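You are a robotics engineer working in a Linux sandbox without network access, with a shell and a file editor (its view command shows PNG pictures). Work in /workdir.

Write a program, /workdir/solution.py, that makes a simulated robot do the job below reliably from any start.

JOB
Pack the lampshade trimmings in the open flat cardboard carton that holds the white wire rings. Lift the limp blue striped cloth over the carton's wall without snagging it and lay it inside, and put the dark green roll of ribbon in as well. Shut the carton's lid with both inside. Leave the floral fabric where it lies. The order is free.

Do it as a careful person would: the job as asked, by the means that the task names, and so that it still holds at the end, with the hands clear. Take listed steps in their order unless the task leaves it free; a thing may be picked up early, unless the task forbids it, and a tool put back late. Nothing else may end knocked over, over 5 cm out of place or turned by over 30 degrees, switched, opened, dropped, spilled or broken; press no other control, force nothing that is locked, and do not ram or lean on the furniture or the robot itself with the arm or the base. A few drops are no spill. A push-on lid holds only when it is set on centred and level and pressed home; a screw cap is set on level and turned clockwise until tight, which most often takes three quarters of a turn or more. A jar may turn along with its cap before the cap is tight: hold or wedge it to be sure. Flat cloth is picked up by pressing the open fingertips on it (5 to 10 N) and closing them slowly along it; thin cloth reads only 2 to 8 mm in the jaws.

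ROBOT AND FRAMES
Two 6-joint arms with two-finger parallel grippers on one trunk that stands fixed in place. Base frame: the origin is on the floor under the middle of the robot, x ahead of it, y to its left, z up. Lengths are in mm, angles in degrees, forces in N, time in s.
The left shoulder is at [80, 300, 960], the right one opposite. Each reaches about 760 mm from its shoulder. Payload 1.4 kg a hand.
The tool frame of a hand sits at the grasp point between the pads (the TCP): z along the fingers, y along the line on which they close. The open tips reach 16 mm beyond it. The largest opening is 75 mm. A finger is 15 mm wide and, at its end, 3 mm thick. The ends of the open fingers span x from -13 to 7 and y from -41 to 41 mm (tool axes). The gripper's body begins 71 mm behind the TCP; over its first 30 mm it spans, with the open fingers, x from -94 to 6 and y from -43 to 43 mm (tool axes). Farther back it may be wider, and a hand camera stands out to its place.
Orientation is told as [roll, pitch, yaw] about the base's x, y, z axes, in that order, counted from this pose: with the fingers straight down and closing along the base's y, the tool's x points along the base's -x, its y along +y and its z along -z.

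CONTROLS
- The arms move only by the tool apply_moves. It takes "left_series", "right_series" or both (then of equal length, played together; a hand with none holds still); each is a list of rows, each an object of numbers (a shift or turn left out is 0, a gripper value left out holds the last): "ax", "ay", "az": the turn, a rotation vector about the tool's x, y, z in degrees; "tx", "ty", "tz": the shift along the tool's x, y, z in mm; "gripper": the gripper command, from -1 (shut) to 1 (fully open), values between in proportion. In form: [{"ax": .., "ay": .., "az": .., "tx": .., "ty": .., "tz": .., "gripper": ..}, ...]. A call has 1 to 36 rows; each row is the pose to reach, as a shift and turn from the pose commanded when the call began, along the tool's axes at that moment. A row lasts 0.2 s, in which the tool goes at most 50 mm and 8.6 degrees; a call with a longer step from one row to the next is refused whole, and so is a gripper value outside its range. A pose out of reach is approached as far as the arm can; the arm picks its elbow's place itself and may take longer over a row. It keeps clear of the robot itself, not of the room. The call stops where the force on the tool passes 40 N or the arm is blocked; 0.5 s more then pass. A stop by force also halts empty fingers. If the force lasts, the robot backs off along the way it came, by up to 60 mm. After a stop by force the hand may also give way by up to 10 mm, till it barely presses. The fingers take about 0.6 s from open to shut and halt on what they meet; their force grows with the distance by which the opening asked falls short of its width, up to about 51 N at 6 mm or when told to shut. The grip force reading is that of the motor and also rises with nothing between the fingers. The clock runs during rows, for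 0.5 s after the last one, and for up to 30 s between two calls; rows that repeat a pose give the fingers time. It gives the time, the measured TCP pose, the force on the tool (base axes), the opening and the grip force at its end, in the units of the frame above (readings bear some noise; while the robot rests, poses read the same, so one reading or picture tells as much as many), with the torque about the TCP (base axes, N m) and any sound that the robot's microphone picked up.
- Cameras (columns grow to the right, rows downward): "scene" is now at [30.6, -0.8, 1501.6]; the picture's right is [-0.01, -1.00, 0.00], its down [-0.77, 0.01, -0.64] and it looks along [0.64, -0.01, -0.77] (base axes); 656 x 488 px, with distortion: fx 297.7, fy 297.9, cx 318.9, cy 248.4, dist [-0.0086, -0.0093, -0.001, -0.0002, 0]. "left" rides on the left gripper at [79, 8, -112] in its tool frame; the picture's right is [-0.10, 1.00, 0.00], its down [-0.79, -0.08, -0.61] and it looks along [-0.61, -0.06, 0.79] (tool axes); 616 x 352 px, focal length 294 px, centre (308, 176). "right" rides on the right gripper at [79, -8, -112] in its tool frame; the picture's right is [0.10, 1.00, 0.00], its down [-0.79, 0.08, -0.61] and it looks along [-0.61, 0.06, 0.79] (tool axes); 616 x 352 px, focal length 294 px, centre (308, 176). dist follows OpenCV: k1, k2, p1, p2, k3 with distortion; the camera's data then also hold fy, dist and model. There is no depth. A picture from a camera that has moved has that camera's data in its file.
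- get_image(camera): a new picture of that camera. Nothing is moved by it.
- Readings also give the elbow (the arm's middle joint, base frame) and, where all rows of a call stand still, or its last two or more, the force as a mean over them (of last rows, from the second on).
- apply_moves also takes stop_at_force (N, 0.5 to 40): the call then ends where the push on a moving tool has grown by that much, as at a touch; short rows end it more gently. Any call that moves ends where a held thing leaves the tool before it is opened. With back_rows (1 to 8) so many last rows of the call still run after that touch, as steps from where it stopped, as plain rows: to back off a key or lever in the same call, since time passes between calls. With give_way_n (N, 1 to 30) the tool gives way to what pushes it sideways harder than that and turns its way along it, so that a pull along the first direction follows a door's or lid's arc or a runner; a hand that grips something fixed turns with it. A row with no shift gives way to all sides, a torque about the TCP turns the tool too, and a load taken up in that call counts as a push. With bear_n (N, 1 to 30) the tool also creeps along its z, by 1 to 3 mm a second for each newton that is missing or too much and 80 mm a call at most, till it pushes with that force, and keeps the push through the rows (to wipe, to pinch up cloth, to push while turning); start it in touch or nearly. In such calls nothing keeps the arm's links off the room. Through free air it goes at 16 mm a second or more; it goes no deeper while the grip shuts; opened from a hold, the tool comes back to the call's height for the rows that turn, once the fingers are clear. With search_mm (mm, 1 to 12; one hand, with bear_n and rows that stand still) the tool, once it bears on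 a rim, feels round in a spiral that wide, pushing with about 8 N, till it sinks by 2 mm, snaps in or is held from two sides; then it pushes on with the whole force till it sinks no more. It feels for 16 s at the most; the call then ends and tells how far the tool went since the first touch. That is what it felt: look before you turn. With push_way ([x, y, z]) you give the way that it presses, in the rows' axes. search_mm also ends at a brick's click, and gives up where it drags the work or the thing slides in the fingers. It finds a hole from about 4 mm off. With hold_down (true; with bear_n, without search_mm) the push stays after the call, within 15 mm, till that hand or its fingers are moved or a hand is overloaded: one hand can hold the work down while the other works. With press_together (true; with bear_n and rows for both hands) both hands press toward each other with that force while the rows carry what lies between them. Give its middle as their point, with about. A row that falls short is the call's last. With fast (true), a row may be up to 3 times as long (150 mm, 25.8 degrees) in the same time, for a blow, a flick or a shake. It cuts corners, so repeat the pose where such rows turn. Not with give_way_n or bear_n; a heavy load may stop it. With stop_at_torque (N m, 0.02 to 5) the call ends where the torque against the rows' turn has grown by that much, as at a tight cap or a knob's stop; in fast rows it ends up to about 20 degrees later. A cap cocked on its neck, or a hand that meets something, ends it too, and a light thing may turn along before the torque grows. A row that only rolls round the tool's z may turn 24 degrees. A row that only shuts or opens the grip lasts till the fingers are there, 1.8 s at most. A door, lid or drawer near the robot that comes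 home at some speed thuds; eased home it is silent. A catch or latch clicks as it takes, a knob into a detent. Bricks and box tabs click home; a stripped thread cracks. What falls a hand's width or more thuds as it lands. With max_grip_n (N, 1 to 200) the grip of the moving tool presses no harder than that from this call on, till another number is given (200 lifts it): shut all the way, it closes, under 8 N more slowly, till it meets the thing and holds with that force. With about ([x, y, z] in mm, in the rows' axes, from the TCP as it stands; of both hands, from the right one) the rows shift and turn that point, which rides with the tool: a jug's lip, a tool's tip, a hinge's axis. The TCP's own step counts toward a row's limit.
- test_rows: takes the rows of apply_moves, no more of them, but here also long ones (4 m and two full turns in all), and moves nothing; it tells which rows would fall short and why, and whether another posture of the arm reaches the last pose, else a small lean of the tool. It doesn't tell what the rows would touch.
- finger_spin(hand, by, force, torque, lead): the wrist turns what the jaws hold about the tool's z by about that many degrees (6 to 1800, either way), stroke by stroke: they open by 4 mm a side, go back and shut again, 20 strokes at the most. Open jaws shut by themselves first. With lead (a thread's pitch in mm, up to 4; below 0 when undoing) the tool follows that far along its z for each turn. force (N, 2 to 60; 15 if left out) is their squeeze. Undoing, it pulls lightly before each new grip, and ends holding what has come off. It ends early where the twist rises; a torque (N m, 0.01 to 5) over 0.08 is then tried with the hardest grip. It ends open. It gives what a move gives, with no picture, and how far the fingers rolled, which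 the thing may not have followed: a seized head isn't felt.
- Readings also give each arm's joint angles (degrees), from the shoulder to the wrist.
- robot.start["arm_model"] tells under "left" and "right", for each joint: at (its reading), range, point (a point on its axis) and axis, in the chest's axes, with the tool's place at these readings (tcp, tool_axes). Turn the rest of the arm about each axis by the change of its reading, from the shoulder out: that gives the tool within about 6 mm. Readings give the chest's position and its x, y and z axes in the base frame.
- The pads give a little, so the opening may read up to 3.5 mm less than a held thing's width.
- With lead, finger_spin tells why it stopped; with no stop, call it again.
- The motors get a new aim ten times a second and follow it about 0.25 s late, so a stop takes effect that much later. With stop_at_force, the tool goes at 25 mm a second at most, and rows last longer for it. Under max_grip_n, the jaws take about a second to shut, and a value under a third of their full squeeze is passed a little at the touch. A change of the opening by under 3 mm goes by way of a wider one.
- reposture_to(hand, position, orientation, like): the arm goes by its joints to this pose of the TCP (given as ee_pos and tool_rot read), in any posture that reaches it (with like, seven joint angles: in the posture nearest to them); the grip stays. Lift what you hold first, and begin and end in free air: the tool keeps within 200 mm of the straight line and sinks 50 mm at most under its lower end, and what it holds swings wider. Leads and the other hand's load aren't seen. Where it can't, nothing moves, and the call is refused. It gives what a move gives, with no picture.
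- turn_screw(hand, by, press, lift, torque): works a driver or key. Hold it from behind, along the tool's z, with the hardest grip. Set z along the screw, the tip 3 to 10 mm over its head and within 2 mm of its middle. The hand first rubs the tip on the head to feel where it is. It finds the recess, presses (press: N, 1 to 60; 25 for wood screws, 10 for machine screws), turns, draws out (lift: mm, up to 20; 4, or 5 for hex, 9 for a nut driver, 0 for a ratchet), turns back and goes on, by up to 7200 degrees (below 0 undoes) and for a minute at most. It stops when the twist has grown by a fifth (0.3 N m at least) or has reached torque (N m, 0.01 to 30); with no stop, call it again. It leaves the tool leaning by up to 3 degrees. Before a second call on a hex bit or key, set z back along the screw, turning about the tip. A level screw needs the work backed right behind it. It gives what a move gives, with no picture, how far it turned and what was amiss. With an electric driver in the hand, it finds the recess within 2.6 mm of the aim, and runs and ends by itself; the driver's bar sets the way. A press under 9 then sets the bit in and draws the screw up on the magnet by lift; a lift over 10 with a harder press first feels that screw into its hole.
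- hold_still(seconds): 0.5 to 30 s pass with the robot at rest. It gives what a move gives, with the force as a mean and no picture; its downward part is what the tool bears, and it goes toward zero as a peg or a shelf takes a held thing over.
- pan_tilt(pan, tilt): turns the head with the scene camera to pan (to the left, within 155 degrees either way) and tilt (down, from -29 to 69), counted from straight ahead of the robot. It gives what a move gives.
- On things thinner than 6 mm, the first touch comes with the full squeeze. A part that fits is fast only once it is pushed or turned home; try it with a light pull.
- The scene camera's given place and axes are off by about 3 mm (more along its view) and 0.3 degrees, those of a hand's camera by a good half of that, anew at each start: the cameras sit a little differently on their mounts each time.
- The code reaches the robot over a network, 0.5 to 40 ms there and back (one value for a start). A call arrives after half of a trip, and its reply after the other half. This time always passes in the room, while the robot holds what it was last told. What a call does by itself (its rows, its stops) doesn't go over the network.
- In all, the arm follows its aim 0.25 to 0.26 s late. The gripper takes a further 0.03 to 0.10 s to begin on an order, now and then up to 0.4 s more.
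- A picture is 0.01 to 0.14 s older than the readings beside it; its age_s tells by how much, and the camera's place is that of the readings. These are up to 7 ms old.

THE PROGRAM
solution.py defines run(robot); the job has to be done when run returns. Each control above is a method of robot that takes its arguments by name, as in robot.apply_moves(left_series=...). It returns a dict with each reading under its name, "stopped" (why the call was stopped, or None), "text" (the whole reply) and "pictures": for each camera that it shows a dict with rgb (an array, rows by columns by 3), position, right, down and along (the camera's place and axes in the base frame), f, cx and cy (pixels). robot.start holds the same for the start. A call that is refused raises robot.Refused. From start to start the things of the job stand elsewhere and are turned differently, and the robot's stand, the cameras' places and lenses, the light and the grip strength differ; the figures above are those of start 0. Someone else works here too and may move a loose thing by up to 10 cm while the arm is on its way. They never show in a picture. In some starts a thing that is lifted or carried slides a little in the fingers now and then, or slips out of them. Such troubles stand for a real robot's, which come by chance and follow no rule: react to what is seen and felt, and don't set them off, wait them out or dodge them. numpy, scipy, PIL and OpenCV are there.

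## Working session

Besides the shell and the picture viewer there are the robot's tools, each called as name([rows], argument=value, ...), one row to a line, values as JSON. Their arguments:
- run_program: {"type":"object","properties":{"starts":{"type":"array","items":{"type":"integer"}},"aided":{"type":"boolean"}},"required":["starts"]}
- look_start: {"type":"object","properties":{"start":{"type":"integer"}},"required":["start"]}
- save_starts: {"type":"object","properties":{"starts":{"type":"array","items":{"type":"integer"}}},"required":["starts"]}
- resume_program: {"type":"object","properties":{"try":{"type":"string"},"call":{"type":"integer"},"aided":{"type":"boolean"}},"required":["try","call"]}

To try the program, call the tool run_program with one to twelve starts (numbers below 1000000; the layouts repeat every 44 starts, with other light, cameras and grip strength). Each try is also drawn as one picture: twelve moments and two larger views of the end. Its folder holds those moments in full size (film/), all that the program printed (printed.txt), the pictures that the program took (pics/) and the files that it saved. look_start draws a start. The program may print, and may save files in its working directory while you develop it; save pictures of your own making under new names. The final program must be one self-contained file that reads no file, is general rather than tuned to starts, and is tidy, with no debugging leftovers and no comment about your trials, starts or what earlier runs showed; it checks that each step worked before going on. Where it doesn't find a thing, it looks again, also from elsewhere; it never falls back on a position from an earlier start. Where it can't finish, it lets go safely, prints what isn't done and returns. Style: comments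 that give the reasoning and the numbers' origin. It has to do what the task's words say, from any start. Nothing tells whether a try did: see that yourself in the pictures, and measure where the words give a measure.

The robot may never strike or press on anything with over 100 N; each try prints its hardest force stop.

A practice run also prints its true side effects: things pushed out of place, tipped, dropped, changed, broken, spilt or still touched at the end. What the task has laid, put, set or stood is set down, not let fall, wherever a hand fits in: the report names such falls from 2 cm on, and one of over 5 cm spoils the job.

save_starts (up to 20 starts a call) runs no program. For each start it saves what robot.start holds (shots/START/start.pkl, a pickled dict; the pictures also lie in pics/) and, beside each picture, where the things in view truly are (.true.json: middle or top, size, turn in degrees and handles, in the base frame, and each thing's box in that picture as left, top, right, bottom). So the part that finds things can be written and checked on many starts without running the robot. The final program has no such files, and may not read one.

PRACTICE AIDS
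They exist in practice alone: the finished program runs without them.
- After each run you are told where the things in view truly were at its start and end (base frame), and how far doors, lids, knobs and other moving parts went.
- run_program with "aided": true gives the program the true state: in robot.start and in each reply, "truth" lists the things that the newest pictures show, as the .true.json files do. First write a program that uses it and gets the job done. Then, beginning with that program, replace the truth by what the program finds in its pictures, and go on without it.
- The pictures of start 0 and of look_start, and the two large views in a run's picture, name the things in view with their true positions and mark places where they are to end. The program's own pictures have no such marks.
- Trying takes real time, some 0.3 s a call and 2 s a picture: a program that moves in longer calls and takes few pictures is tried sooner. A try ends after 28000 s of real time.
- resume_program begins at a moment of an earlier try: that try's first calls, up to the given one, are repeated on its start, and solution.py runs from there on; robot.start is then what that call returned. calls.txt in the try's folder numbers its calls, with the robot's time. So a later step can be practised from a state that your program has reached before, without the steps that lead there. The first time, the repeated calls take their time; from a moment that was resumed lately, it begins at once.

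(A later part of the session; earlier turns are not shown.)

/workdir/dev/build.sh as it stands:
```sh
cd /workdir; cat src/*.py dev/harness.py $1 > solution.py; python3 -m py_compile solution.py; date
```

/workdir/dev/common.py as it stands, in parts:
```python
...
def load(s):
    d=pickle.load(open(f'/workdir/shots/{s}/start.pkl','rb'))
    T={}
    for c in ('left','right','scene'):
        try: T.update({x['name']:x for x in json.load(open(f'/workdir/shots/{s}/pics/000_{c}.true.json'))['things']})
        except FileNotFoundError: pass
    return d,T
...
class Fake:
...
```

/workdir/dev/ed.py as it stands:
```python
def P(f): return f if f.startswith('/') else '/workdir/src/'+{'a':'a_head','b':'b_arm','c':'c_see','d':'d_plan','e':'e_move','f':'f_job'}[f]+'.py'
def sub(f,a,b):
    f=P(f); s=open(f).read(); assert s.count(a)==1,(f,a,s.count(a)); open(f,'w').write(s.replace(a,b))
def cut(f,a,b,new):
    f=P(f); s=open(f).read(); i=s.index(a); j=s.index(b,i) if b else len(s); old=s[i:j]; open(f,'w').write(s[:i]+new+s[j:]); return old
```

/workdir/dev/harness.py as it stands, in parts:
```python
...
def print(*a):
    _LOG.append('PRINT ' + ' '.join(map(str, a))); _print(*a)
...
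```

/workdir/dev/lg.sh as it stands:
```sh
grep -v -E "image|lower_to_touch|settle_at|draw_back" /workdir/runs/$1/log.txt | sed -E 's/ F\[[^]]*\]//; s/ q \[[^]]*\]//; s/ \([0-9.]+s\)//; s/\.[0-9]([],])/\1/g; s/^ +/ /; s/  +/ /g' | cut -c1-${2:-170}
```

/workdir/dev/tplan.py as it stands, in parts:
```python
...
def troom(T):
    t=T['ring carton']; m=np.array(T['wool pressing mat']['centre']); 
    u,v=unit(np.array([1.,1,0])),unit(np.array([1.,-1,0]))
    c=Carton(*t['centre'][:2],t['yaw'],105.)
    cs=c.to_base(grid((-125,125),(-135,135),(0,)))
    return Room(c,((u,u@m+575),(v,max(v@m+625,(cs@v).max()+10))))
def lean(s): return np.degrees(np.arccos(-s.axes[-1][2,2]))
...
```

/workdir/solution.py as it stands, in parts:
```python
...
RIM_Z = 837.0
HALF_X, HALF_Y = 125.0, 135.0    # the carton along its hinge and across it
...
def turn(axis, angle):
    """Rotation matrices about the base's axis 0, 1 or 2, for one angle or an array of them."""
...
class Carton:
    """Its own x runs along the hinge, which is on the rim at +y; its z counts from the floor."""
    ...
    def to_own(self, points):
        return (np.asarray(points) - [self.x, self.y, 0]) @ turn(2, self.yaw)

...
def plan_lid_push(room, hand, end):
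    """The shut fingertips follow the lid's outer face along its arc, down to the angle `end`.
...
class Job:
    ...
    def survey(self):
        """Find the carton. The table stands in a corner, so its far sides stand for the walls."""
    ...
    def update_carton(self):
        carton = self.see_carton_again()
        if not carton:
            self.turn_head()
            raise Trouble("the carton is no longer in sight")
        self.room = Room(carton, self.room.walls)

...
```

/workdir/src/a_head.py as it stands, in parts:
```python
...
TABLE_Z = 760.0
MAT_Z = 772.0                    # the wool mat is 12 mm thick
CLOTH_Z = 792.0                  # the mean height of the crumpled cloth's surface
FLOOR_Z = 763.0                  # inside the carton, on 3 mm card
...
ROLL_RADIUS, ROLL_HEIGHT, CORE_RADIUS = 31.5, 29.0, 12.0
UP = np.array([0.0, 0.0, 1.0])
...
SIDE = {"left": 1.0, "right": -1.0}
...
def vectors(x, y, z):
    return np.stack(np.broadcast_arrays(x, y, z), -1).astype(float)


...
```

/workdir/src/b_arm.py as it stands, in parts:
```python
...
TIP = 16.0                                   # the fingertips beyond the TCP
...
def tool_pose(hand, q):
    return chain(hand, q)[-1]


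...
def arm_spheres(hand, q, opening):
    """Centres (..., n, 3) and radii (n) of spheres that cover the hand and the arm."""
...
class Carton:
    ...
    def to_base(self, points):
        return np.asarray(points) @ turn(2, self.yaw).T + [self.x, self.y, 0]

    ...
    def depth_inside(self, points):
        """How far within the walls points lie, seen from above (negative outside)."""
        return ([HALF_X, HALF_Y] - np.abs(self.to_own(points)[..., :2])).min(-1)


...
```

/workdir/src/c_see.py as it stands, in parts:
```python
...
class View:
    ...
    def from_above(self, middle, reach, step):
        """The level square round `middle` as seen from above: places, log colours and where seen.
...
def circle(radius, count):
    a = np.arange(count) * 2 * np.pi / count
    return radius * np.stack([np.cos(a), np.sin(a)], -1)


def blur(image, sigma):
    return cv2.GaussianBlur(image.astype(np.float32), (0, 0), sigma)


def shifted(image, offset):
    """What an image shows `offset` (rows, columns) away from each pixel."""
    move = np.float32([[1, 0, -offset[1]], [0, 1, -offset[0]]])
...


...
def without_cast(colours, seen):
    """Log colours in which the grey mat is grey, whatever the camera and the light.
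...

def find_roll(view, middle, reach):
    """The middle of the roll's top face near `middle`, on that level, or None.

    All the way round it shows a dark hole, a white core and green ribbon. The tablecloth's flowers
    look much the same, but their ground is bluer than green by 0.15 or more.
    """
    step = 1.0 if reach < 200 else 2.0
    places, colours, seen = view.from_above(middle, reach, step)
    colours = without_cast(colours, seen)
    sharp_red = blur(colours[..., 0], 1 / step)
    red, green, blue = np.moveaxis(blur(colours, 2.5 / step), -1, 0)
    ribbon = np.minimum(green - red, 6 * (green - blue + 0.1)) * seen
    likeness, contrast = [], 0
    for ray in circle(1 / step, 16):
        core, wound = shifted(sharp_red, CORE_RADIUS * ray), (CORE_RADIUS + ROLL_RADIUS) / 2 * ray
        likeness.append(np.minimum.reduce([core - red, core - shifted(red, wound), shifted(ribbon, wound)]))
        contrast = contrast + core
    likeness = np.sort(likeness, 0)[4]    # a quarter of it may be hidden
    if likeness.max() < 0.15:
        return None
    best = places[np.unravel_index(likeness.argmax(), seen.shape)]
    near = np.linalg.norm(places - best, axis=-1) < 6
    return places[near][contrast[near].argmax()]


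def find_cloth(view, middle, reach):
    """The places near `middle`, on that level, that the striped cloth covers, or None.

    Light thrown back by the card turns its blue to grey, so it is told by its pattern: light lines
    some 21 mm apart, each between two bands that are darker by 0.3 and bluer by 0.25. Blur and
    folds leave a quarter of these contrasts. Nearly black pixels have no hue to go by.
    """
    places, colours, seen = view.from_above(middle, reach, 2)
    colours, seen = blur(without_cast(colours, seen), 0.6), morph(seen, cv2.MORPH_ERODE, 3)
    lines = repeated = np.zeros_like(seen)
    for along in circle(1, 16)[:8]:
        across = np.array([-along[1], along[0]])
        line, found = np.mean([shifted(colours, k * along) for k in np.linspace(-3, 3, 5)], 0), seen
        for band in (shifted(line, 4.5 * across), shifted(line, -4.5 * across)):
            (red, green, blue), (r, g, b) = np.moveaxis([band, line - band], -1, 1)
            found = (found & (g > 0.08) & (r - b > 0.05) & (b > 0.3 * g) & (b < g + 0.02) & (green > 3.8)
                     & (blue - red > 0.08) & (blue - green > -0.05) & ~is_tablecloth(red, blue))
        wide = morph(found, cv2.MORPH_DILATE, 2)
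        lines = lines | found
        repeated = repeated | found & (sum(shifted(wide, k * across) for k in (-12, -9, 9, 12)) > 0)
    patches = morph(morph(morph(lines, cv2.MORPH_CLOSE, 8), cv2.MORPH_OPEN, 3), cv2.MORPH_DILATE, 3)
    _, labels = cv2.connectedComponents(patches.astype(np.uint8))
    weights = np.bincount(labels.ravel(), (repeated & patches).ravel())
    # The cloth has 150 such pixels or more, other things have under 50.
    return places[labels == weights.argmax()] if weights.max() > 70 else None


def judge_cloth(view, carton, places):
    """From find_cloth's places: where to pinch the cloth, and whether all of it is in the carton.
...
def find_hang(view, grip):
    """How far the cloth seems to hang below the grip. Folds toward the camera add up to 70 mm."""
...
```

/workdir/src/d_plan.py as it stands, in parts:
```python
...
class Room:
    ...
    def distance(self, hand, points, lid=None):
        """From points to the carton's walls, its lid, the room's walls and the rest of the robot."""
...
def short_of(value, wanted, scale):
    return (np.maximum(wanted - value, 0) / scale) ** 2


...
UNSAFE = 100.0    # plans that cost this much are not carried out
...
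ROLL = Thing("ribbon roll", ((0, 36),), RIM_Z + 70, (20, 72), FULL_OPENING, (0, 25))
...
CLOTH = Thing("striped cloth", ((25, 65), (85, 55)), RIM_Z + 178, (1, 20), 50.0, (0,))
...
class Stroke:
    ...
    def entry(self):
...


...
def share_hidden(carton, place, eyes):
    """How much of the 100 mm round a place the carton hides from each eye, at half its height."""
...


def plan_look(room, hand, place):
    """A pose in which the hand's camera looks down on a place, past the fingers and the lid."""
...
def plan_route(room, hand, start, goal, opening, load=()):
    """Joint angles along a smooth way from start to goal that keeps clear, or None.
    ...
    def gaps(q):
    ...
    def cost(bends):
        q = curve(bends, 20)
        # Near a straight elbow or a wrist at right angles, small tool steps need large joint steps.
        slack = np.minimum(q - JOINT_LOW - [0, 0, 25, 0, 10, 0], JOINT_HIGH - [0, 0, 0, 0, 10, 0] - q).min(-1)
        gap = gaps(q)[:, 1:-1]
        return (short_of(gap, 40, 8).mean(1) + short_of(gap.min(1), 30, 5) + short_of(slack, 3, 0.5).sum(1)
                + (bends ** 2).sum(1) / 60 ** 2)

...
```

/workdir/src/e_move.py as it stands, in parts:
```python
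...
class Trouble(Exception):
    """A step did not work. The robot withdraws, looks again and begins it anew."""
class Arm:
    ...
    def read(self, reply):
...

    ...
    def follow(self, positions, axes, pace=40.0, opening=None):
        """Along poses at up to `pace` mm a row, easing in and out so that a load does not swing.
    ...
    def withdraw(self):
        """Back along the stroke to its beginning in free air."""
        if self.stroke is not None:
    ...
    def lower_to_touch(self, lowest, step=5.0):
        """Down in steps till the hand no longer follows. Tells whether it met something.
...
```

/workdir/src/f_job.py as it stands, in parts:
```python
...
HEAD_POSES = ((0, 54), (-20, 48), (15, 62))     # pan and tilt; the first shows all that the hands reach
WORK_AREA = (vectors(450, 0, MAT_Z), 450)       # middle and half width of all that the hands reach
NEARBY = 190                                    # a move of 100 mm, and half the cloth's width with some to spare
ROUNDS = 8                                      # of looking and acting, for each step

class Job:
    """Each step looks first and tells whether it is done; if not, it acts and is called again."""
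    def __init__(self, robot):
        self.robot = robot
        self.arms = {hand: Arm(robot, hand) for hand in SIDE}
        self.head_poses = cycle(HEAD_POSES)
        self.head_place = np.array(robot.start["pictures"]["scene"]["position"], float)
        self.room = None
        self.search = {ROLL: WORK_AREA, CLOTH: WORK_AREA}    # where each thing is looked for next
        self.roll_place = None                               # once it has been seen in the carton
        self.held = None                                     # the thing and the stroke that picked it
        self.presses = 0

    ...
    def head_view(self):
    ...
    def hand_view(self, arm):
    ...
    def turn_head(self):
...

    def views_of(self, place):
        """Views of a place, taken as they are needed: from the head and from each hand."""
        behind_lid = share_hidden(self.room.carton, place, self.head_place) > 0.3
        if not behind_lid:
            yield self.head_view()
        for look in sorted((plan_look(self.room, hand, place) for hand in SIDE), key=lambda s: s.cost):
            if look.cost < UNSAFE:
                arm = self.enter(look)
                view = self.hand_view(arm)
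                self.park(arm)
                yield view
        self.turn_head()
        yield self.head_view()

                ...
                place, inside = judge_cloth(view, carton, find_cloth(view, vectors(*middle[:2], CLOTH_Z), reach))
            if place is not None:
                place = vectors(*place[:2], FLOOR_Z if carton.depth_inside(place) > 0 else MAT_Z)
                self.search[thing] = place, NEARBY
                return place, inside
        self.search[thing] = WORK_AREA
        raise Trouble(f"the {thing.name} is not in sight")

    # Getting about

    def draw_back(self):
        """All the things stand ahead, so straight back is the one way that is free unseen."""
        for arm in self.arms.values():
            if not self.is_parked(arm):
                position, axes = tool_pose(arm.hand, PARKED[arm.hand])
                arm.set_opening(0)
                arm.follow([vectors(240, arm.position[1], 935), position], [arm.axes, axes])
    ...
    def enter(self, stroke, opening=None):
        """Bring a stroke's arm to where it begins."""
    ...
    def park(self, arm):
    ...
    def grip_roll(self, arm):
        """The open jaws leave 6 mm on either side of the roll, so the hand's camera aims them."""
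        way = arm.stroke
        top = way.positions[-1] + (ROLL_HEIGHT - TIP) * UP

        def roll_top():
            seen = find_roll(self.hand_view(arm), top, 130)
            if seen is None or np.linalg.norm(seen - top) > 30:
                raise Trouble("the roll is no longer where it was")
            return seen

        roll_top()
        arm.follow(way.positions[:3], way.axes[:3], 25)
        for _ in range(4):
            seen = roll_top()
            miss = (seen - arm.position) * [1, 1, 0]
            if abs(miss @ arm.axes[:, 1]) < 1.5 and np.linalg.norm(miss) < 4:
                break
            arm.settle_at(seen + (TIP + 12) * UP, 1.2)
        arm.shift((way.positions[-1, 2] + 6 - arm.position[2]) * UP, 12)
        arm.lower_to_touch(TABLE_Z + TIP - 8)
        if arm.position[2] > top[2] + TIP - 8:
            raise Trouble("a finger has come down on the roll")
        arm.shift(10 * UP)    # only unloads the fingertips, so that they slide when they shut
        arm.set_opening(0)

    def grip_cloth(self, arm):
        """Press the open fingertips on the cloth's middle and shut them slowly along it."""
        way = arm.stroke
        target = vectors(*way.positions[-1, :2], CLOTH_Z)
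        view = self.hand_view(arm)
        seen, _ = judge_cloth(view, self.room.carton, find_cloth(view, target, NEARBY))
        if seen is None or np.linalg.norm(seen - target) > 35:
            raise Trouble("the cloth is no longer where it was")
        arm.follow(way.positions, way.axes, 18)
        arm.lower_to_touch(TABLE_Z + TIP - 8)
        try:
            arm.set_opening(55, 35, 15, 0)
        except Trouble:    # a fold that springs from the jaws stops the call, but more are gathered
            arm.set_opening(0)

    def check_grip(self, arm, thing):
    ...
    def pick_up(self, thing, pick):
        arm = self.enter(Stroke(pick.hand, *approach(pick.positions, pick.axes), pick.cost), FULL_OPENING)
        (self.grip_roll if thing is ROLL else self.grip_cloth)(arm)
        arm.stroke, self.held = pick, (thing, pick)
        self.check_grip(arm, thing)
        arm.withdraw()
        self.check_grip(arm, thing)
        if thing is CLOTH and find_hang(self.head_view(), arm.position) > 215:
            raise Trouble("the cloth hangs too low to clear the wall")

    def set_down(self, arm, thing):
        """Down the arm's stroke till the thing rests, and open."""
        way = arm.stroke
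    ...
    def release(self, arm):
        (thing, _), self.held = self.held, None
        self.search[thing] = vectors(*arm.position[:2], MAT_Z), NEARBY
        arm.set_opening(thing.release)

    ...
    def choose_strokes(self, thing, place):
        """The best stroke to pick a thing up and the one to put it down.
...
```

```bash
cd /workdir/dev && python3 - <<'E'
from ed import *
cut('c','def find_roll(','def find_cloth','''def find_roll(view, middle, reach):
    """The middle of the roll's top face near `middle`, on that level, or None.

    All the way round it shows a dark hole, a white core and dark green ribbon. Each of these signs
    is scaled so that the roll reaches 0.5 or more in any light, while the tablecloth's flowers and
    leaves and the iron's dial stay under 0.35 in one of them.
    """
    step = 1.0 if reach < 200 else 2.0
    places, colours, seen = view.from_above(middle, reach, step)
    colours = without_cast(colours, seen)
    sharp, smooth = blur(colours, 1 / step), blur(colours, 2.5 / step)
    likeness, contrast = [], 0
    for ray in circle(1 / step, 16):
        core_red, core_green, core_blue = np.moveaxis(shifted(sharp, CORE_RADIUS * ray), -1, 0)
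        red, green, blue = np.moveaxis(shifted(smooth * seen[..., None], (CORE_RADIUS + ROLL_RADIUS) / 2 * ray), -1, 0)
        likeness.append(np.minimum.reduce([2 * (core_blue - smooth[..., 2]), 1 + core_red - core_green,
                                           core_red - red, 2 * (green - red), 1.5 + 10 * (green - blue)]))
        contrast = contrast + core_red
    likeness = np.sort(likeness, 0)[4]    # a quarter of it may be hidden
    if likeness.max() < 0.4:
        return None
    best = places[np.unravel_index(likeness.argmax(), seen.shape)]
    near = np.linalg.norm(places - best, axis=-1) < 6
    return places[near][contrast[near].argmax()]


''')
# ---- job
sub('f','''WORK_AREA = (vectors(450, 0, MAT_Z), 450)       # middle and half width of all that the hands reach
NEARBY = 190                                    # a move of 100 mm, and half the cloth's width with some to spare
ROUNDS = 8  ''','''WORK_MIDDLE, WORK_REACH = (450, 0), 450         # middle and half width of all that the hands reach
HIDING_PLACES = ((0, 0), (0, 240), (-230, 0), (230, 0), (0, -240))    # in and round the carton, in its axes
ROUNDS = 10 ''')
cut('f','        self.search = {ROLL','        self.presses = 0','''        self.hiding_places = cycle(HIDING_PLACES)
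        self.expected = {}       # where each thing was last seen or let go
        self.missed_at = None    # where a hand's camera last missed a thing
        self.roll_place = None   # once it has been seen in the carton
        self.held = None         # the thing and the stroke that picked it
''')
cut('f','    def views_of(','    # Getting about','''    def hand_views(self, place):
        """Views of a place from each hand, taken as they are needed."""
        for look in sorted((plan_look(self.room, hand, place) for hand in SIDE), key=lambda s: s.cost):
            if look.cost < UNSAFE:
                arm = self.enter(look)
                view = self.hand_view(arm)
                self.park(arm)
                yield view

    def spot(self, thing, view):
        """Where to grip a thing, on the surface under it, and whether all of it is in the carton."""
        carton = self.room.carton
        if thing is ROLL:
            place = find_roll(view, vectors(*WORK_MIDDLE, MAT_Z + ROLL_HEIGHT), WORK_REACH)
            inside = place is not None and carton.depth_inside(place) > ROLL_RADIUS / 2
        else:
            place, inside = judge_cloth(view, carton, find_cloth(view, vectors(*WORK_MIDDLE, CLOTH_Z), WORK_REACH))
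        if place is None:
            return None
        self.expected[thing] = vectors(*place[:2], FLOOR_Z if carton.depth_inside(place) > 0 else MAT_Z)
        return self.expected[thing], inside

    def locate(self, thing):
        """Spot a thing from the head or, where the carton hides it, from a hand."""
        carton, found = self.room.carton, self.spot(thing, self.head_view())
        if found and (thing is ROLL or share_hidden(carton, found[0], self.head_place) < 0.3):
            return found
        place = self.expected.pop(thing, None)
        for view in self.hand_views(carton.to_base([*next(self.hiding_places), MAT_Z]) if place is None else place):
            if better := self.spot(thing, view):
                return better
        if not found:
            self.turn_head()
            raise Trouble(f"the {thing.name} is not in sight")
        return found

    def confirm(self, thing, seen):
        """A thing that the hand's camera misses has probably been moved, so the head looks again.

        If the head then finds it in the same place, the head is believed.
        """
        place = self.expected[thing]
        if not seen and (self.missed_at is None or np.linalg.norm(place - self.missed_at) > 15):
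            self.missed_at = place
            raise Trouble(f"the {thing.name} is no longer where it was")

''')
cut('f','''
        def roll_top():''','''            miss = (seen''','''        for _ in range(4):
            seen = find_roll(self.hand_view(arm), top, 130)
            self.confirm(ROLL, seen is not None and np.linalg.norm(seen - top) < 30)
            if seen is None:
                break
''')
cut('f','''        target = vectors(*way.positions[-1, :2], CLOTH_Z)''','''        arm.lower_to_touch(TABLE_Z + TIP - 8)
        try''','''        pinch = vectors(*arm.position[:2], CLOTH_Z)
        places = find_cloth(self.hand_view(arm), pinch, 130)
        # Pinched at its edge, the cloth would hang too low: it has to reach out on all sides.
        self.confirm(CLOTH, places is not None and ((places - pinch)[:, :2] @ circle(1, 16).T).max(0).min() > 12)
        arm.follow(way.positions[3:], way.axes[3:], 18)
''')
sub('f','''        (self.grip_roll if thing''','''        arm.follow(arm.stroke.positions[:3], arm.stroke.axes[:3], 25)
        (self.grip_roll if thing''')
sub('f','''        self.check_grip(arm, thing)
        arm.withdraw()
        self.check_grip(arm, thing)
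        if thing is CLOTH and find_hang(self.head_view(), arm.position) > 215:''','''        self.check_grip(arm, thing)
        width = arm.opening
        arm.withdraw()
        self.check_grip(arm, thing)
        # The pads settle by about 1 mm. The jaws close more where the roll slides toward their tips.
        if thing is ROLL and arm.opening < width - 2.5:
            raise Trouble("the roll is sliding out of the fingers")
        if thing is CLOTH and find_hang(self.head_view(), arm.position) > 200:''')
sub('f','self.search[thing] = vectors(*arm.position[:2], MAT_Z), NEARBY','self.expected[thing] = vectors(*arm.position[:2], MAT_Z)')
sub('d','''        gap = gaps(q)[:, 1:-1]
        return (short_of(gap, 40, 8).mean(1) + short_of(gap.min(1), 30, 5) + short_of(slack, 3, 0.5).sum(1)
                + (bends ** 2).sum(1) / 60 ** 2)''','''        gap, height = gaps(q)[:, 1:-1], tool_pose(hand, q)[0][..., 2]
        # A load stays low, so that it does not fall far if it slips.
        climb = (height.max(1) - height[:, 0]) * bool(load)
        return (short_of(gap, 40, 8).mean(1) + short_of(gap.min(1), 30, 5) + short_of(slack, 3, 0.5).sum(1)
                + (bends ** 2).sum(1) / 60 ** 2 + climb / 50)''')
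E
grep -n "search\|NEARBY\|WORK_AREA" ../src/*.py
cat > troute.py <<'E'
exec(open('/workdir/dev/tplan.py').read().split("if __name__")[0])
for s in map(int,sys.argv[1:]):
    d,T=load(s); room=troom(T); out=f'{s:2d}'
    j=Job(Fake(d,d['pictures'])); j.room=room
    for th,n in ((ROLL,'ribbon roll'),(CLOTH,'striped rag')):
        pl=np.array([*T[n]['centre'][:2],MAT_Z]); out+=' |'
        try: a,b=j.choose_strokes(th,pl)
        except Trouble: out+=' NONE'; continue
        h=a.hand; op=63 if th is ROLL else 5
        w=plan_route(room,h,a.entry(),b.entry(),op,th.load)
        out+=f' {h[0]} {a.cost:2.0f}/{lean(a):2.0f} {b.cost:2.0f}/{lean(b):2.0f}'+(' RELAY' if room.carton.depth_inside(b.positions[-1])<0 else '')
        if w is None: out+=' XX'; continue
        c,r=arm_spheres(h,w,op); p=tool_pose(h,w)[0]
        lg=min((room.distance(h,p-dp*UP)-rr).min() for dp,rr in th.load)
        out+=' gap %2.0f %2.0f climb %3.0f'%(min(99,(room.distance(h,c)-r).min()),min(99,lg),p[:,2].max()-p[0,2])
        if th is ROLL: j.roll_place=b.positions[-1]
    print(out,flush=True)
E
export OMP_NUM_THREADS=1; (python3 troute.py $(seq 0 2 43) > /tmp/a.txt & python3 troute.py $(seq 1 2 43) > /tmp/b.txt; wait); sort -n /tmp/a.txt /tmp/b.txt
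```

```text
../src/d_plan.py:57:AWKWARD = 40.0    # a way that costs this much is worth a search for a better one
../src/d_plan.py:252:    The way is a cubic curve, and the search moves its two inner control points.
 0 | l  2/26  1/22 gap 28 46 climb  19 | l  0/ 1  4/30 gap 76 37 climb   0
 1 | l  1/14 11/23 gap 39 33 climb  56 | l  0/ 9  4/25 gap 68 37 climb   0
 2 | l  2/18 10/24 gap 31 24 climb  66 | l  0/ 3  3/26 gap 81 38 climb   0
 3 | r  0/ 0  0/ 0 gap 48 39 climb   5 | l  1/13  2/25 gap 74 74 climb  39
 4 | r  2/28  6/33 gap 32 39 climb  36 | l  7/32 40/57 gap 40 13 climb  35
 5 | l  2/25 11/36 gap 49 40 climb   7 | l  0/ 3 10/44 gap 80 43 climb   5
 6 | l  2/25  3/28 gap 43 49 climb  54 | l  0/ 3  7/29 gap 42 44 climb   9
 7 | l  3/20 12/26 gap 29 18 climb  77 | l  0/ 2  4/27 gap 77 38 climb   0
 8 | l  2/24  1/21 gap 41 50 climb  18 | l  0/ 2  4/23 gap 78 38 climb   0
 9 | r  0/ 9  1/12 gap 30 33 climb   0 | l  0/ 7 11/44 gap 63 39 climb   2
10 | r  0/ 1  0/ 0 gap 58 38 climb   4 | l  0/ 2  4/22 gap 88 39 climb   2
11 | r  0/ 0  1/ 2 gap 46 39 climb 282 | l  5/28  2/28 RELAY gap 39 29 climb   0
12 | l  6/20  8/21 gap 25  7 climb  76 | l  0/ 1  4/22 gap 71 37 climb   0
13 | r  2/25  3/25 gap 53 36 climb   2 | r  7/37  8/33 gap 45 38 climb   0
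14 | l  2/26  2/26 gap 48 38 climb   4 | l  0/ 3  7/38 gap 84 48 climb  10
15 | r  0/ 0  2/ 7 gap 59 39 climb   5 | l  0/ 2  5/30 gap 99 41 climb  18
16 | l  2/25  8/32 gap 60 38 climb   4 | l  0/ 3 10/37 gap 85 41 climb   3
17 | r  1/ 9  0/ 8 gap 26 34 climb   0 | l  0/ 2  5/31 gap 63 56 climb  25
18 | l  2/24  1/23 gap 81 56 climb  34 | l  2/18  5/35 gap 47 46 climb   9
19 | l  2/18  6/18 gap 31 24 climb  50 | l  0/ 1  2/26 gap 95 38 climb   0
20 | r  0/ 1  1/ 7 gap 51 32 climb   0 | r  7/37  3/24 gap 92 39 climb  41
21 | l  1/10  1/ 5 gap 45 40 climb   9 | l  1/12  1/18 gap 71 39 climb   2
22 | r  0/ 0  0/ 1 gap 51 38 climb   4 | l  1/13  5/34 gap 64 38 climb   0
23 | l  2/25  3/27 gap 49 38 climb   4 | l  0/ 2  7/35 gap 76 49 climb  14
24 | l  0/ 0  1/ 8 gap 60 39 climb   6 | l  1/12  2/26 gap 67 41 climb   5
25 | r  1/16  0/16 gap 36 37 climb   3 | l  0/ 3  5/33 gap 80 39 climb   3
26 | l  2/28  2/27 gap 28 38 climb   6 | l  0/ 2  6/28 gap 81 38 climb   0
27 | r 18/ 9  3/ 4 gap 14 28 climb  98 | l  3/20 24/56 gap 43 38 climb 268
28 | r  2/25  7/31 gap 34 47 climb  70 | l  3/17  1/17 RELAY gap 25 30 climb   0
29 | r  0/ 1  2/ 9 gap 47 38 climb   4 | l  1/13  6/36 gap 63 39 climb  39
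30 | r  2/25  1/22 gap 60 39 climb   5 | l  0/ 2  5/28 gap 91 49 climb  15
31 | l  3/34  6/33 gap 30 39 climb  13 | l  0/ 3 10/43 gap 68 49 climb  26
32 | l  2/25 16/40 gap 43 38 climb   4 | l  0/ 3 13/48 gap 69 51 climb  26
33 | r  1/10  1/10 gap 30 38 climb 270 | NONE
34 | l  0/ 0  1/ 7 gap 60 40 climb   7 | l  0/ 9  2/26 gap 77 38 climb   0
35 | r 24/40  2/38 gap 13 38 climb 275 | l  4/25  2/25 RELAY gap 39 39 climb   0
36 | r  8/20  4/14 gap 41 24 climb   0 | l  0/ 2  6/30 gap 86 44 climb   6
37 | r  0/ 2  0/ 4 gap 58 38 climb   4 | l  0/ 3  6/38 gap 98 40 climb   6
38 | r  0/ 0  0/ 0 gap 35 38 climb   4 | l  1/13  2/23 gap 74 54 climb  23
39 | r  2/25  2/22 gap 58 36 climb   3 | r  7/37  4/23 gap 58 38 climb   0
40 | l  2/24  2/27 gap 73 55 climb  34 | l  0/ 3  6/34 gap 68 64 climb  55
41 | r  0/ 0  2/10 gap 59 39 climb   5 | l  0/ 5  8/42 gap 64 57 climb  19
42 | r  0/ 7  0/ 5 gap 30 34 climb   0 | l  1/13  4/32 gap 70 47 climb  16
43 | l  2/25  9/35 gap 53 51 climb  22 | l  0/ 3  9/43 gap 82 41 climb   3
```

```bash
cd /workdir && sh dev/build.sh && python3 -c "import ast;ast.parse(open('solution.py').read())"
```

```text
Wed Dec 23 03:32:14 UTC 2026
```

run_program(starts=[48,64,79,56,51,80], aided=true)

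```text
start 48: the program ran to its end; ended at 218 s after 96 calls; force stops 0; side effects: none; picture: runs/011_start48/film.png
truly, at the start (base frame, mm): ribbon roll middle [269.0, 154.0, 786.0], turned -34.0 degrees; ring carton middle [624.0, 49.0, 798.0], turned 44.0 degrees; striped rag middle [448.0, 240.0, 788.0], its own corners [[392.0, 222.0, 773.0], [399.0, 195.0, 798.0], [507.0, 151.0, 782.0], [405.0, 251.0, 782.0]], 27% lying open; ring carton lid middle [504.0, 173.0, 972.0], turned to 105.1 degrees (shut 0.0, open 120.0); wool pressing mat middle [311.0, 382.0, 766.0], turned -45.0 degrees; iron rest middle [530.0, 403.0, 779.0], turned 135.0 degrees; floral fabric piece middle [215.0, 422.0, 773.0], its own corners [[-8.0, 447.0, 772.0], [243.0, 221.0, 772.0], [416.0, 392.0, 780.0], [168.0, 617.0, 772.0]], 100% lying open; iron dial middle [734.0, 227.0, 807.0], turned to 0.0 degrees (shut 0.0, open 240.0); wire ring middle [628.0, 57.0, 768.0], turned -94.0 degrees; wire ring middle [622.0, 43.0, 765.0], turned -136.0 degrees; craft iron middle [723.0, 240.0, 817.0], turned 132.0 degrees; small spray bottle trigger middle [637.0, 649.0, 940.0], turned to -0.0 degrees (shut 0.0, open 20.0); small spray bottle middle [665.0, 636.0, 872.0], turned -25.0 degrees
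truly, at the end (base frame, mm): ring carton middle [624.0, 49.0, 798.0], turned 44.0 degrees; striped rag middle [652.0, 47.0, 778.0], its own corners [[665.0, 82.0, 764.0], [619.0, 35.0, 766.0], [672.0, -4.0, 765.0], [632.0, 92.0, 788.0]], 26% lying open; ring carton lid middle [628.0, 45.0, 838.0], turned to -0.0 degrees (shut 0.0, open 120.0); floral fabric piece middle [215.0, 422.0, 773.0], its own corners [[-8.0, 447.0, 772.0], [243.0, 221.0, 772.0], [416.0, 392.0, 780.0], [168.0, 617.0, 772.0]], 100% lying open; wool pressing mat middle [311.0, 382.0, 766.0], turned -45.0 degrees; iron rest middle [530.0, 403.0, 779.0], turned 135.0 degrees; small spray bottle trigger middle [637.0, 649.0, 940.0], turned to -0.0 degrees (shut 0.0, open 20.0)
truly, parts that move: ring carton lid turns from 0 (shut) to 120 (open) degrees: 105.1 at the start, -0 to 105.2 on the way, -0 at the end; iron dial turns from 0 (shut) to 240 (open) degrees: 0 at the start, 0 to 0 on the way, 0 at the end; small spray bottle trigger turns from 0 (shut) to 20 (open) degrees: -0 at the start, -0 to -0 on the way, -0 at the end
The roll and the cloth are in the carton, and its lid is shut.

start 64: the program ran to its end; ended at 159 s after 74 calls; force stops 0; side effects: none; picture: runs/011_start64/film.png
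truly, at the start (base frame, mm): ribbon roll middle [408.0, -19.0, 786.0], turned 136.0 degrees; ring carton middle [628.0, -222.0, 798.0], turned -46.0 degrees; striped rag middle [554.0, 63.0, 788.0], its own corners [[498.0, 45.0, 773.0], [505.0, 19.0, 798.0], [613.0, -26.0, 782.0], [511.0, 75.0, 782.0]], 27% lying open; ring carton lid middle [753.0, -103.0, 972.0], turned to 105.1 degrees (shut 0.0, open 120.0); floral fabric piece middle [321.0, 246.0, 773.0], its own corners [[98.0, 270.0, 772.0], [349.0, 44.0, 772.0], [522.0, 215.0, 780.0], [274.0, 440.0, 772.0]], 100% lying open; wool pressing mat middle [417.0, 205.0, 766.0], turned -45.0 degrees; wire ring middle [622.0, -219.0, 765.0], turned 133.0 degrees; iron rest middle [636.0, 226.0, 779.0], turned 135.0 degrees; wire ring middle [636.0, -226.0, 768.0], turned 175.0 degrees; small spray bottle trigger middle [743.0, 473.0, 940.0], turned to -0.0 degrees (shut 0.0, open 20.0); small spray bottle middle [771.0, 460.0, 872.0], turned -25.0 degrees
truly, at the end (base frame, mm): ring carton middle [628.0, -222.0, 798.0], turned -46.0 degrees; striped rag middle [654.0, -194.0, 783.0], its own corners [[661.0, -152.0, 766.0], [600.0, -154.0, 770.0], [595.0, -175.0, 768.0], [648.0, -185.0, 804.0]], 23% lying open; ring carton lid middle [624.0, -226.0, 838.0], turned to -0.0 degrees (shut 0.0, open 120.0); floral fabric piece middle [321.0, 246.0, 773.0], its own corners [[98.0, 270.0, 772.0], [349.0, 44.0, 772.0], [522.0, 215.0, 780.0], [274.0, 440.0, 772.0]], 100% lying open; spare glue bottle middle [11.0, 576.0, 818.0], turned -67.0 degrees; wool pressing mat middle [417.0, 205.0, 766.0], turned -45.0 degrees
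truly, parts that move: ring carton lid turns from 0 (shut) to 120 (open) degrees: 105.1 at the start, -0 to 105.1 on the way, -0 at the end; small spray bottle trigger turns from 0 (shut) to 20 (open) degrees: -0 at the start, -0 to -0 on the way, -0 at the end; iron dial turns from 0 (shut) to 240 (open) degrees: 0 at the start, 0 to 0 on the way, 0 at the end
The roll and the cloth are in the carton, and its lid is shut.

start 79: the program ran to its end; ended at 226 s after 102 calls; force stops 0; side effects: none; picture: runs/011_start79/film.png
truly, at the start (base frame, mm): ribbon roll middle [395.0, 8.0, 786.0], turned -55.0 degrees; ring carton middle [583.0, -148.0, 798.0], turned 36.0 degrees; striped rag middle [483.0, 134.0, 788.0], its own corners [[428.0, 116.0, 773.0], [434.0, 89.0, 798.0], [543.0, 45.0, 782.0], [440.0, 145.0, 782.0]], 27% lying open; ring carton lid middle [480.0, -9.0, 972.0], turned to 105.1 degrees (shut 0.0, open 120.0); wool pressing mat middle [346.0, 276.0, 766.0], turned -45.0 degrees; floral fabric piece middle [250.0, 316.0, 773.0], its own corners [[28.0, 341.0, 772.0], [278.0, 115.0, 772.0], [451.0, 286.0, 780.0], [203.0, 511.0, 772.0]], 100% lying open; iron rest middle [566.0, 297.0, 779.0], turned 135.0 degrees; wire ring middle [579.0, -154.0, 765.0], turned -144.0 degrees; wire ring middle [588.0, -141.0, 768.0], turned -102.0 degrees; small spray bottle middle [700.0, 530.0, 872.0], turned -25.0 degrees; iron dial middle [770.0, 121.0, 807.0], turned to 0.0 degrees (shut 0.0, open 240.0); craft iron middle [759.0, 133.0, 817.0], turned 132.0 degrees
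truly, at the end (base frame, mm): ring carton middle [585.0, -148.0, 798.0], turned 37.0 degrees; striped rag middle [582.0, -119.0, 783.0], its own corners [[592.0, -98.0, 764.0], [522.0, -143.0, 777.0], [555.0, -195.0, 770.0], [540.0, -108.0, 764.0]], 22% lying open; ring carton lid middle [588.0, -152.0, 838.0], turned to -0.0 degrees (shut 0.0, open 120.0); floral fabric piece middle [250.0, 316.0, 773.0], its own corners [[28.0, 341.0, 772.0], [278.0, 115.0, 772.0], [451.0, 286.0, 780.0], [203.0, 511.0, 772.0]], 100% lying open; wool pressing mat middle [346.0, 276.0, 766.0], turned -45.0 degrees; stiffener bottle middle [-1.0, 624.0, 844.0], turned -70.0 degrees; iron rest middle [566.0, 297.0, 779.0], turned 135.0 degrees; small spray bottle trigger middle [672.0, 543.0, 940.0], turned to -0.0 degrees (shut 0.0, open 20.0)
truly, parts that move: ring carton lid turns from 0 (shut) to 120 (open) degrees: 105.1 at the start, -0 to 105.1 on the way, -0 at the end; iron dial turns from 0 (shut) to 240 (open) degrees: 0 at the start, 0 to 0 on the way, 0 at the end; small spray bottle trigger turns from 0 (shut) to 20 (open) degrees: -0 at the start, -0 to -0 on the way, -0 at the end
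The roll and the cloth are in the carton, and its lid is shut.

start 56: the program ran to its end; ended at 144 s after 69 calls; force stops 0; side effects: none; picture: runs/011_start56/film.png
truly, at the start (base frame, mm): ribbon roll middle [206.0, 172.0, 786.0], turned -139.0 degrees; ring carton middle [574.0, 30.0, 798.0], turned 124.0 degrees; striped rag middle [413.0, 275.0, 788.0], its own corners [[357.0, 257.0, 773.0], [364.0, 231.0, 798.0], [472.0, 187.0, 782.0], [369.0, 287.0, 782.0]], 27% lying open; ring carton lid middle [431.0, -67.0, 972.0], turned to 105.1 degrees (shut 0.0, open 120.0); iron rest middle [495.0, 439.0, 779.0], turned 135.0 degrees; wool pressing mat middle [276.0, 417.0, 766.0], turned -45.0 degrees; floral fabric piece middle [180.0, 458.0, 773.0], its own corners [[-43.0, 482.0, 772.0], [207.0, 257.0, 772.0], [381.0, 427.0, 780.0], [133.0, 652.0, 772.0]], 100% lying open; iron dial middle [699.0, 263.0, 807.0], turned to 0.0 degrees (shut 0.0, open 240.0); craft iron middle [688.0, 275.0, 817.0], turned 132.0 degrees; wire ring middle [567.0, 35.0, 768.0], turned -14.0 degrees; wire ring middle [579.0, 26.0, 765.0], turned -56.0 degrees; small spray bottle trigger middle [602.0, 685.0, 940.0], turned to -0.0 degrees (shut 0.0, open 20.0); small spray bottle middle [629.0, 672.0, 872.0], turned -25.0 degrees
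truly, at the end (base frame, mm): ribbon roll middle [614.0, 55.0, 777.0], turned 98.0 degrees; ring carton middle [575.0, 31.0, 798.0], turned 124.0 degrees; striped rag middle [548.0, 27.0, 787.0], its own corners [[571.0, 69.0, 764.0], [490.0, -2.0, 764.0], [572.0, -43.0, 764.0], [504.0, 49.0, 767.0]], 25% lying open; ring carton lid middle [579.0, 34.0, 838.0], turned to -0.0 degrees (shut 0.0, open 120.0); wool pressing mat middle [276.0, 417.0, 766.0], turned -45.0 degrees; floral fabric piece middle [180.0, 458.0, 773.0], its own corners [[-43.0, 482.0, 772.0], [207.0, 257.0, 772.0], [381.0, 427.0, 780.0], [132.0, 652.0, 772.0]], 100% lying open; iron rest middle [495.0, 439.0, 779.0], turned 135.0 degrees; small spray bottle trigger middle [602.0, 685.0, 940.0], turned to -0.0 degrees (shut 0.0, open 20.0)
truly, parts that move: ring carton lid turns from 0 (shut) to 120 (open) degrees: 105.1 at the start, -0 to 105.2 on the way, -0 at the end; iron dial turns from 0 (shut) to 240 (open) degrees: 0 at the start, 0 to 0 on the way, 0 at the end; small spray bottle trigger turns from 0 (shut) to 20 (open) degrees: -0 at the start, -0 to -0 on the way, -0 at the end
The roll and the cloth are in the carton, and its lid is shut.

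start 51: the program ran to its end; ended at 159 s after 76 calls; force stops 0; side effects: none; picture: runs/011_start51/film.png
truly, at the start (base frame, mm): ribbon roll middle [217.0, 114.0, 786.0], turned 133.0 degrees; ring carton middle [549.0, -37.0, 798.0], turned 137.0 degrees; striped rag middle [413.0, 204.0, 788.0], its own corners [[357.0, 187.0, 773.0], [364.0, 160.0, 798.0], [472.0, 116.0, 782.0], [369.0, 216.0, 782.0]], 27% lying open; ring carton lid middle [430.0, -163.0, 972.0], turned to 105.1 degrees (shut 0.0, open 120.0); iron rest middle [495.0, 368.0, 779.0], turned 135.0 degrees; wool pressing mat middle [276.0, 347.0, 766.0], turned -45.0 degrees; floral fabric piece middle [180.0, 387.0, 773.0], its own corners [[-43.0, 411.0, 772.0], [207.0, 186.0, 772.0], [381.0, 357.0, 780.0], [133.0, 581.0, 772.0]], 100% lying open; iron dial middle [699.0, 192.0, 807.0], turned to 0.0 degrees (shut 0.0, open 240.0); craft iron middle [688.0, 204.0, 817.0], turned 132.0 degrees; wire ring middle [540.0, -33.0, 768.0], turned -1.0 degrees; wire ring middle [555.0, -39.0, 765.0], turned -43.0 degrees; small spray bottle middle [629.0, 601.0, 872.0], turned -25.0 degrees
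truly, at the end (base frame, mm): ring carton middle [549.0, -37.0, 798.0], turned 137.0 degrees; striped rag middle [530.0, -41.0, 789.0], its own corners [[571.0, -12.0, 764.0], [491.0, -3.0, 764.0], [462.0, -129.0, 766.0], [510.0, 11.0, 781.0]], 24% lying open; ring carton lid middle [553.0, -33.0, 838.0], turned to -0.0 degrees (shut 0.0, open 120.0); floral fabric piece middle [180.0, 387.0, 773.0], its own corners [[-43.0, 411.0, 772.0], [207.0, 186.0, 772.0], [381.0, 357.0, 780.0], [133.0, 581.0, 772.0]], 100% lying open; wool pressing mat middle [276.0, 347.0, 766.0], turned -45.0 degrees; iron rest middle [495.0, 368.0, 779.0], turned 135.0 degrees; small spray bottle trigger middle [602.0, 614.0, 940.0], turned to -0.0 degrees (shut 0.0, open 20.0); small spray bottle middle [629.0, 601.0, 872.0], turned -25.0 degrees
truly, parts that move: ring carton lid turns from 0 (shut) to 120 (open) degrees: 105.1 at the start, -0 to 105.1 on the way, -0 at the end; iron dial turns from 0 (shut) to 240 (open) degrees: 0 at the start, 0 to 0 on the way, 0 at the end; small spray bottle trigger turns from 0 (shut) to 20 (open) degrees: -0 at the start, -0 to -0 on the way, -0 at the end
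The roll and the cloth are in the carton, and its lid is shut.

start 80: the program ran to its end; ended at 151 s after 71 calls; force stops 0; side effects: none; picture: runs/011_start80/film.png
truly, at the start (base frame, mm): ribbon roll middle [223.0, 101.0, 786.0], turned 0.0 degrees; ring carton middle [565.0, -79.0, 798.0], turned -51.0 degrees; striped rag middle [413.0, 204.0, 788.0], its own corners [[357.0, 187.0, 773.0], [364.0, 160.0, 798.0], [472.0, 116.0, 782.0], [369.0, 216.0, 782.0]], 27% lying open; ring carton lid middle [698.0, 30.0, 972.0], turned to 104.8 degrees (shut 0.0, open 120.0); iron rest middle [495.0, 368.0, 779.0], turned 135.0 degrees; wool pressing mat middle [276.0, 347.0, 766.0], turned -45.0 degrees; floral fabric piece middle [180.0, 387.0, 773.0], its own corners [[-43.0, 411.0, 772.0], [207.0, 186.0, 772.0], [381.0, 357.0, 780.0], [133.0, 581.0, 772.0]], 100% lying open; iron dial middle [699.0, 192.0, 807.0], turned to 0.0 degrees (shut 0.0, open 240.0); craft iron middle [688.0, 204.0, 817.0], turned 132.0 degrees; wire ring middle [560.0, -76.0, 765.0], turned 129.0 degrees; wire ring middle [570.0, -82.0, 768.0], turned 169.0 degrees; small spray bottle middle [629.0, 601.0, 872.0], turned -25.0 degrees
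truly, at the end (base frame, mm): ring carton middle [522.0, -77.0, 798.0], turned -28.0 degrees; striped rag middle [543.0, -55.0, 783.0], its own corners [[608.0, -15.0, 764.0], [533.0, 7.0, 764.0], [487.0, -81.0, 764.0], [524.0, 4.0, 764.0]], 26% lying open; ring carton lid middle [520.0, -82.0, 838.0], turned to -0.0 degrees (shut 0.0, open 120.0); floral fabric piece middle [180.0, 387.0, 773.0], its own corners [[-43.0, 411.0, 772.0], [208.0, 186.0, 772.0], [381.0, 357.0, 780.0], [132.0, 581.0, 772.0]], 100% lying open; wool pressing mat middle [276.0, 347.0, 766.0], turned -45.0 degrees; iron rest middle [495.0, 368.0, 779.0], turned 135.0 degrees; small spray bottle trigger middle [602.0, 614.0, 940.0], turned to -0.0 degrees (shut 0.0, open 20.0); wire ring middle [514.0, -77.0, 765.0], turned 152.0 degrees; wire ring middle [524.0, -78.0, 768.0], turned -168.0 degrees; small spray bottle middle [629.0, 601.0, 872.0], turned -25.0 degrees
truly, parts that move: ring carton lid turns from 0 (shut) to 120 (open) degrees: 104.8 at the start, -0 to 104.9 on the way, -0 at the end; iron dial turns from 0 (shut) to 240 (open) degrees: 0 at the start, 0 to 0 on the way, 0 at the end; small spray bottle trigger turns from 0 (shut) to 20 (open) degrees: -0 at the start, -0 to -0 on the way, -0 at the end
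The roll and the cloth are in the carton, and its lid is shut.
```

```bash
cd /workdir && grep -H PRINT runs/011*/log.txt | cut -c1-150 | grep -v "The roll and"; sh dev/lg.sh 011_start80 150 | sed -n '/judge_cloth.*True/,$p'; sh dev/lg.sh 011_start80 190 | grep -o "carton \[.*" | uniq | head
```

```text
 judge_cloth: [588, -72, 792], True
 fit_carton: carton 572 -75 yaw -50.4 lid 104.5
 plan_lid_push: left cost 3.1 end [526. -36. 974.] lean 79
 plan_lid_push: right cost 48337.1 end [521. 7. 935.] lean 89
56 t=113.5 travel<enter l [725, 133, 1008] w 0.0 g 43.8 
 fit_carton: carton 571 -75 yaw -50.8 lid 105.0
58 t=120.2 shut_lid<carry_out l [532, -31, 987] w 0.0 g 43.5 
 TRUE roll [505, -49, 777] 0 ; rag [580, -66, 784] 820.0 764.0; carton [554, -84, 798] 0 ; lid 50.1
59 t=123.8 withdraw<travel l [724, 129, 1010] w 0.0 g 43.8 
60 t=127.5 travel<park l [265, 430, 968] w 0.0 g 43.5 
 fit_carton: carton 560 -80 yaw -36.4 lid 50.0
 plan_lid_push: left cost 3.2 end [ 492. -111. 855.] lean 28
 plan_lid_push: right cost 5.7 end [ 488. -118. 857.] lean 6
62 t=135.1 travel<enter l [566, -0, 1042] w 0.0 g 44.2 
 fit_carton: carton 558 -78 yaw -35.6 lid 50.0
64 t=141.2 shut_lid<carry_out l [492, -109, 864] w 0.0 g 43.9 
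 TRUE roll [465, -50, 777] 0 ; rag [543, -55, 783] 818.0 764.0; carton [522, -77, 798] 0 ; lid 3.0
 TRUE roll [465, -50, 777] 0 ; rag [543, -55, 783] 818.0 764.0; carton [522, -77, 798] 0 ; lid 1.7
 TRUE roll [465, -50, 777] 0 ; rag [543, -55, 783] 818.0 764.0; carton [522, -77, 798] 0 ; lid -0.0
 TRUE roll [466, -50, 777] 0 ; rag [543, -55, 783] 818.0 764.0; carton [522, -77, 798] 0 ; lid -0.0
 TRUE roll [466, -51, 777] 0 ; rag [543, -55, 783] 818.0 764.0; carton [523, -77, 798] 0 ; lid -0.0
69 t=147.4 withdraw<travel l [567, -3, 1031] w 0.0 g 44.1 
 TRUE roll [466, -51, 777] 0 ; rag [543, -55, 783] 818.0 764.0; carton [522, -77, 798] 0 ; lid -0.0
70 t=151.1 travel<park l [262, 429, 971] w 0.0 g 43.9 
 fit_carton: carton 527 -76 yaw -28.0 lid -0.5
PRINT The roll and the cloth are in the carton, and its lid is shut.
carton [565, -79, 798] 0 ; lid 104.8
carton [565, -79, 798] 0 ; lid 104.9
carton [554, -84, 798] 0 ; lid 50.1
carton [522, -77, 798] 0 ; lid 3.0
carton [522, -77, 798] 0 ; lid 1.7
carton [522, -77, 798] 0 ; lid -0.0
carton [523, -77, 798] 0 ; lid -0.0
carton [522, -77, 798] 0 ; lid -0.0
```

View /workdir/runs/011_start80/film.png

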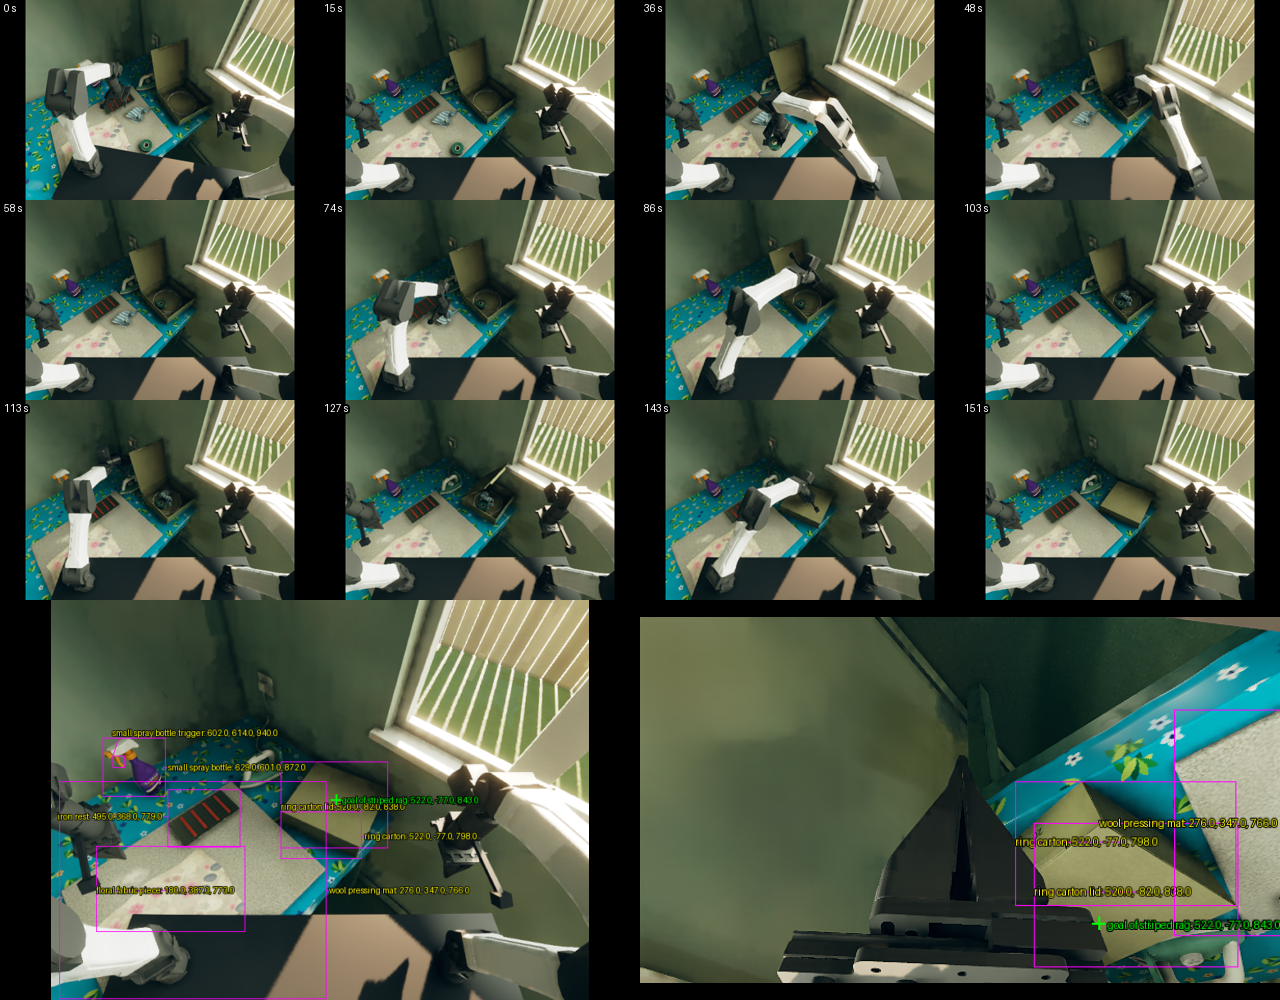

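```bash
cd /workdir && sed -n 52,60p runs/011_start80/calls.txt | cut -c1-120; cat > dev/lidexp.py <<'E'

def run(robot):
    last={}
    am=robot.apply_moves
    class R:
        Refused=robot.Refused
        start={**robot.start,'pictures':{'scene':{'position':[30,0,1500]}}}
        def __getattr__(s,n): return getattr(robot,n)
        def apply_moves(s,**k):
            r=am(**k); last.update({x['name']:x for x in r.get('truth') or []}); last['r']=r; return r
    job=Job(R()); job.survey()
    for end in (40,0):
        job.update_carton(); c=job.room.carton; print(c)
        push = min((plan_lid_push(job.room, hand, end) for hand in SIDE), key=lambda stroke: stroke.cost)
        arm=job.enter(push,0)
        job.room = replace(job.room, sweep=c.lid - end)
        for p,a in zip(push.positions[1:],push.axes[1:]):
            arm.follow([p],[a],16)
            t=last['ring carton']; tc=Carton(*t['centre'][:2],t['yaw'],last['ring carton lid']['now'])
            def polar(c,p):
                o=c.to_own(p); return [round(o[0]),round(np.hypot(HALF_Y-o[1],o[2]-RIM_Z)),round(np.degrees(np.arctan2(o[2]-RIM_Z,HALF_Y-o[1])))]
            print(arm.hand,'plan',polar(c,p+TIP*a[:,2]),'read',polar(tc,arm.position+TIP*arm.axes[:,2]),'z own',(arm.axes[:,2]@turn(2,tc.yaw)).round(1),tc.x,tc.y,tc.yaw,'lid',tc.lid)
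        job.park(arm)
E
cat src/*.py dev/lidexp.py > solution.py
```

```text
52 102.9 s apply_moves
53 102.9 s get_image
54 105.1 s get_image
55 105.5 s get_image
56 113.5 s apply_moves
57 113.5 s get_image
58 120.2 s apply_moves
59 123.8 s apply_moves
60 127.5 s apply_moves
```

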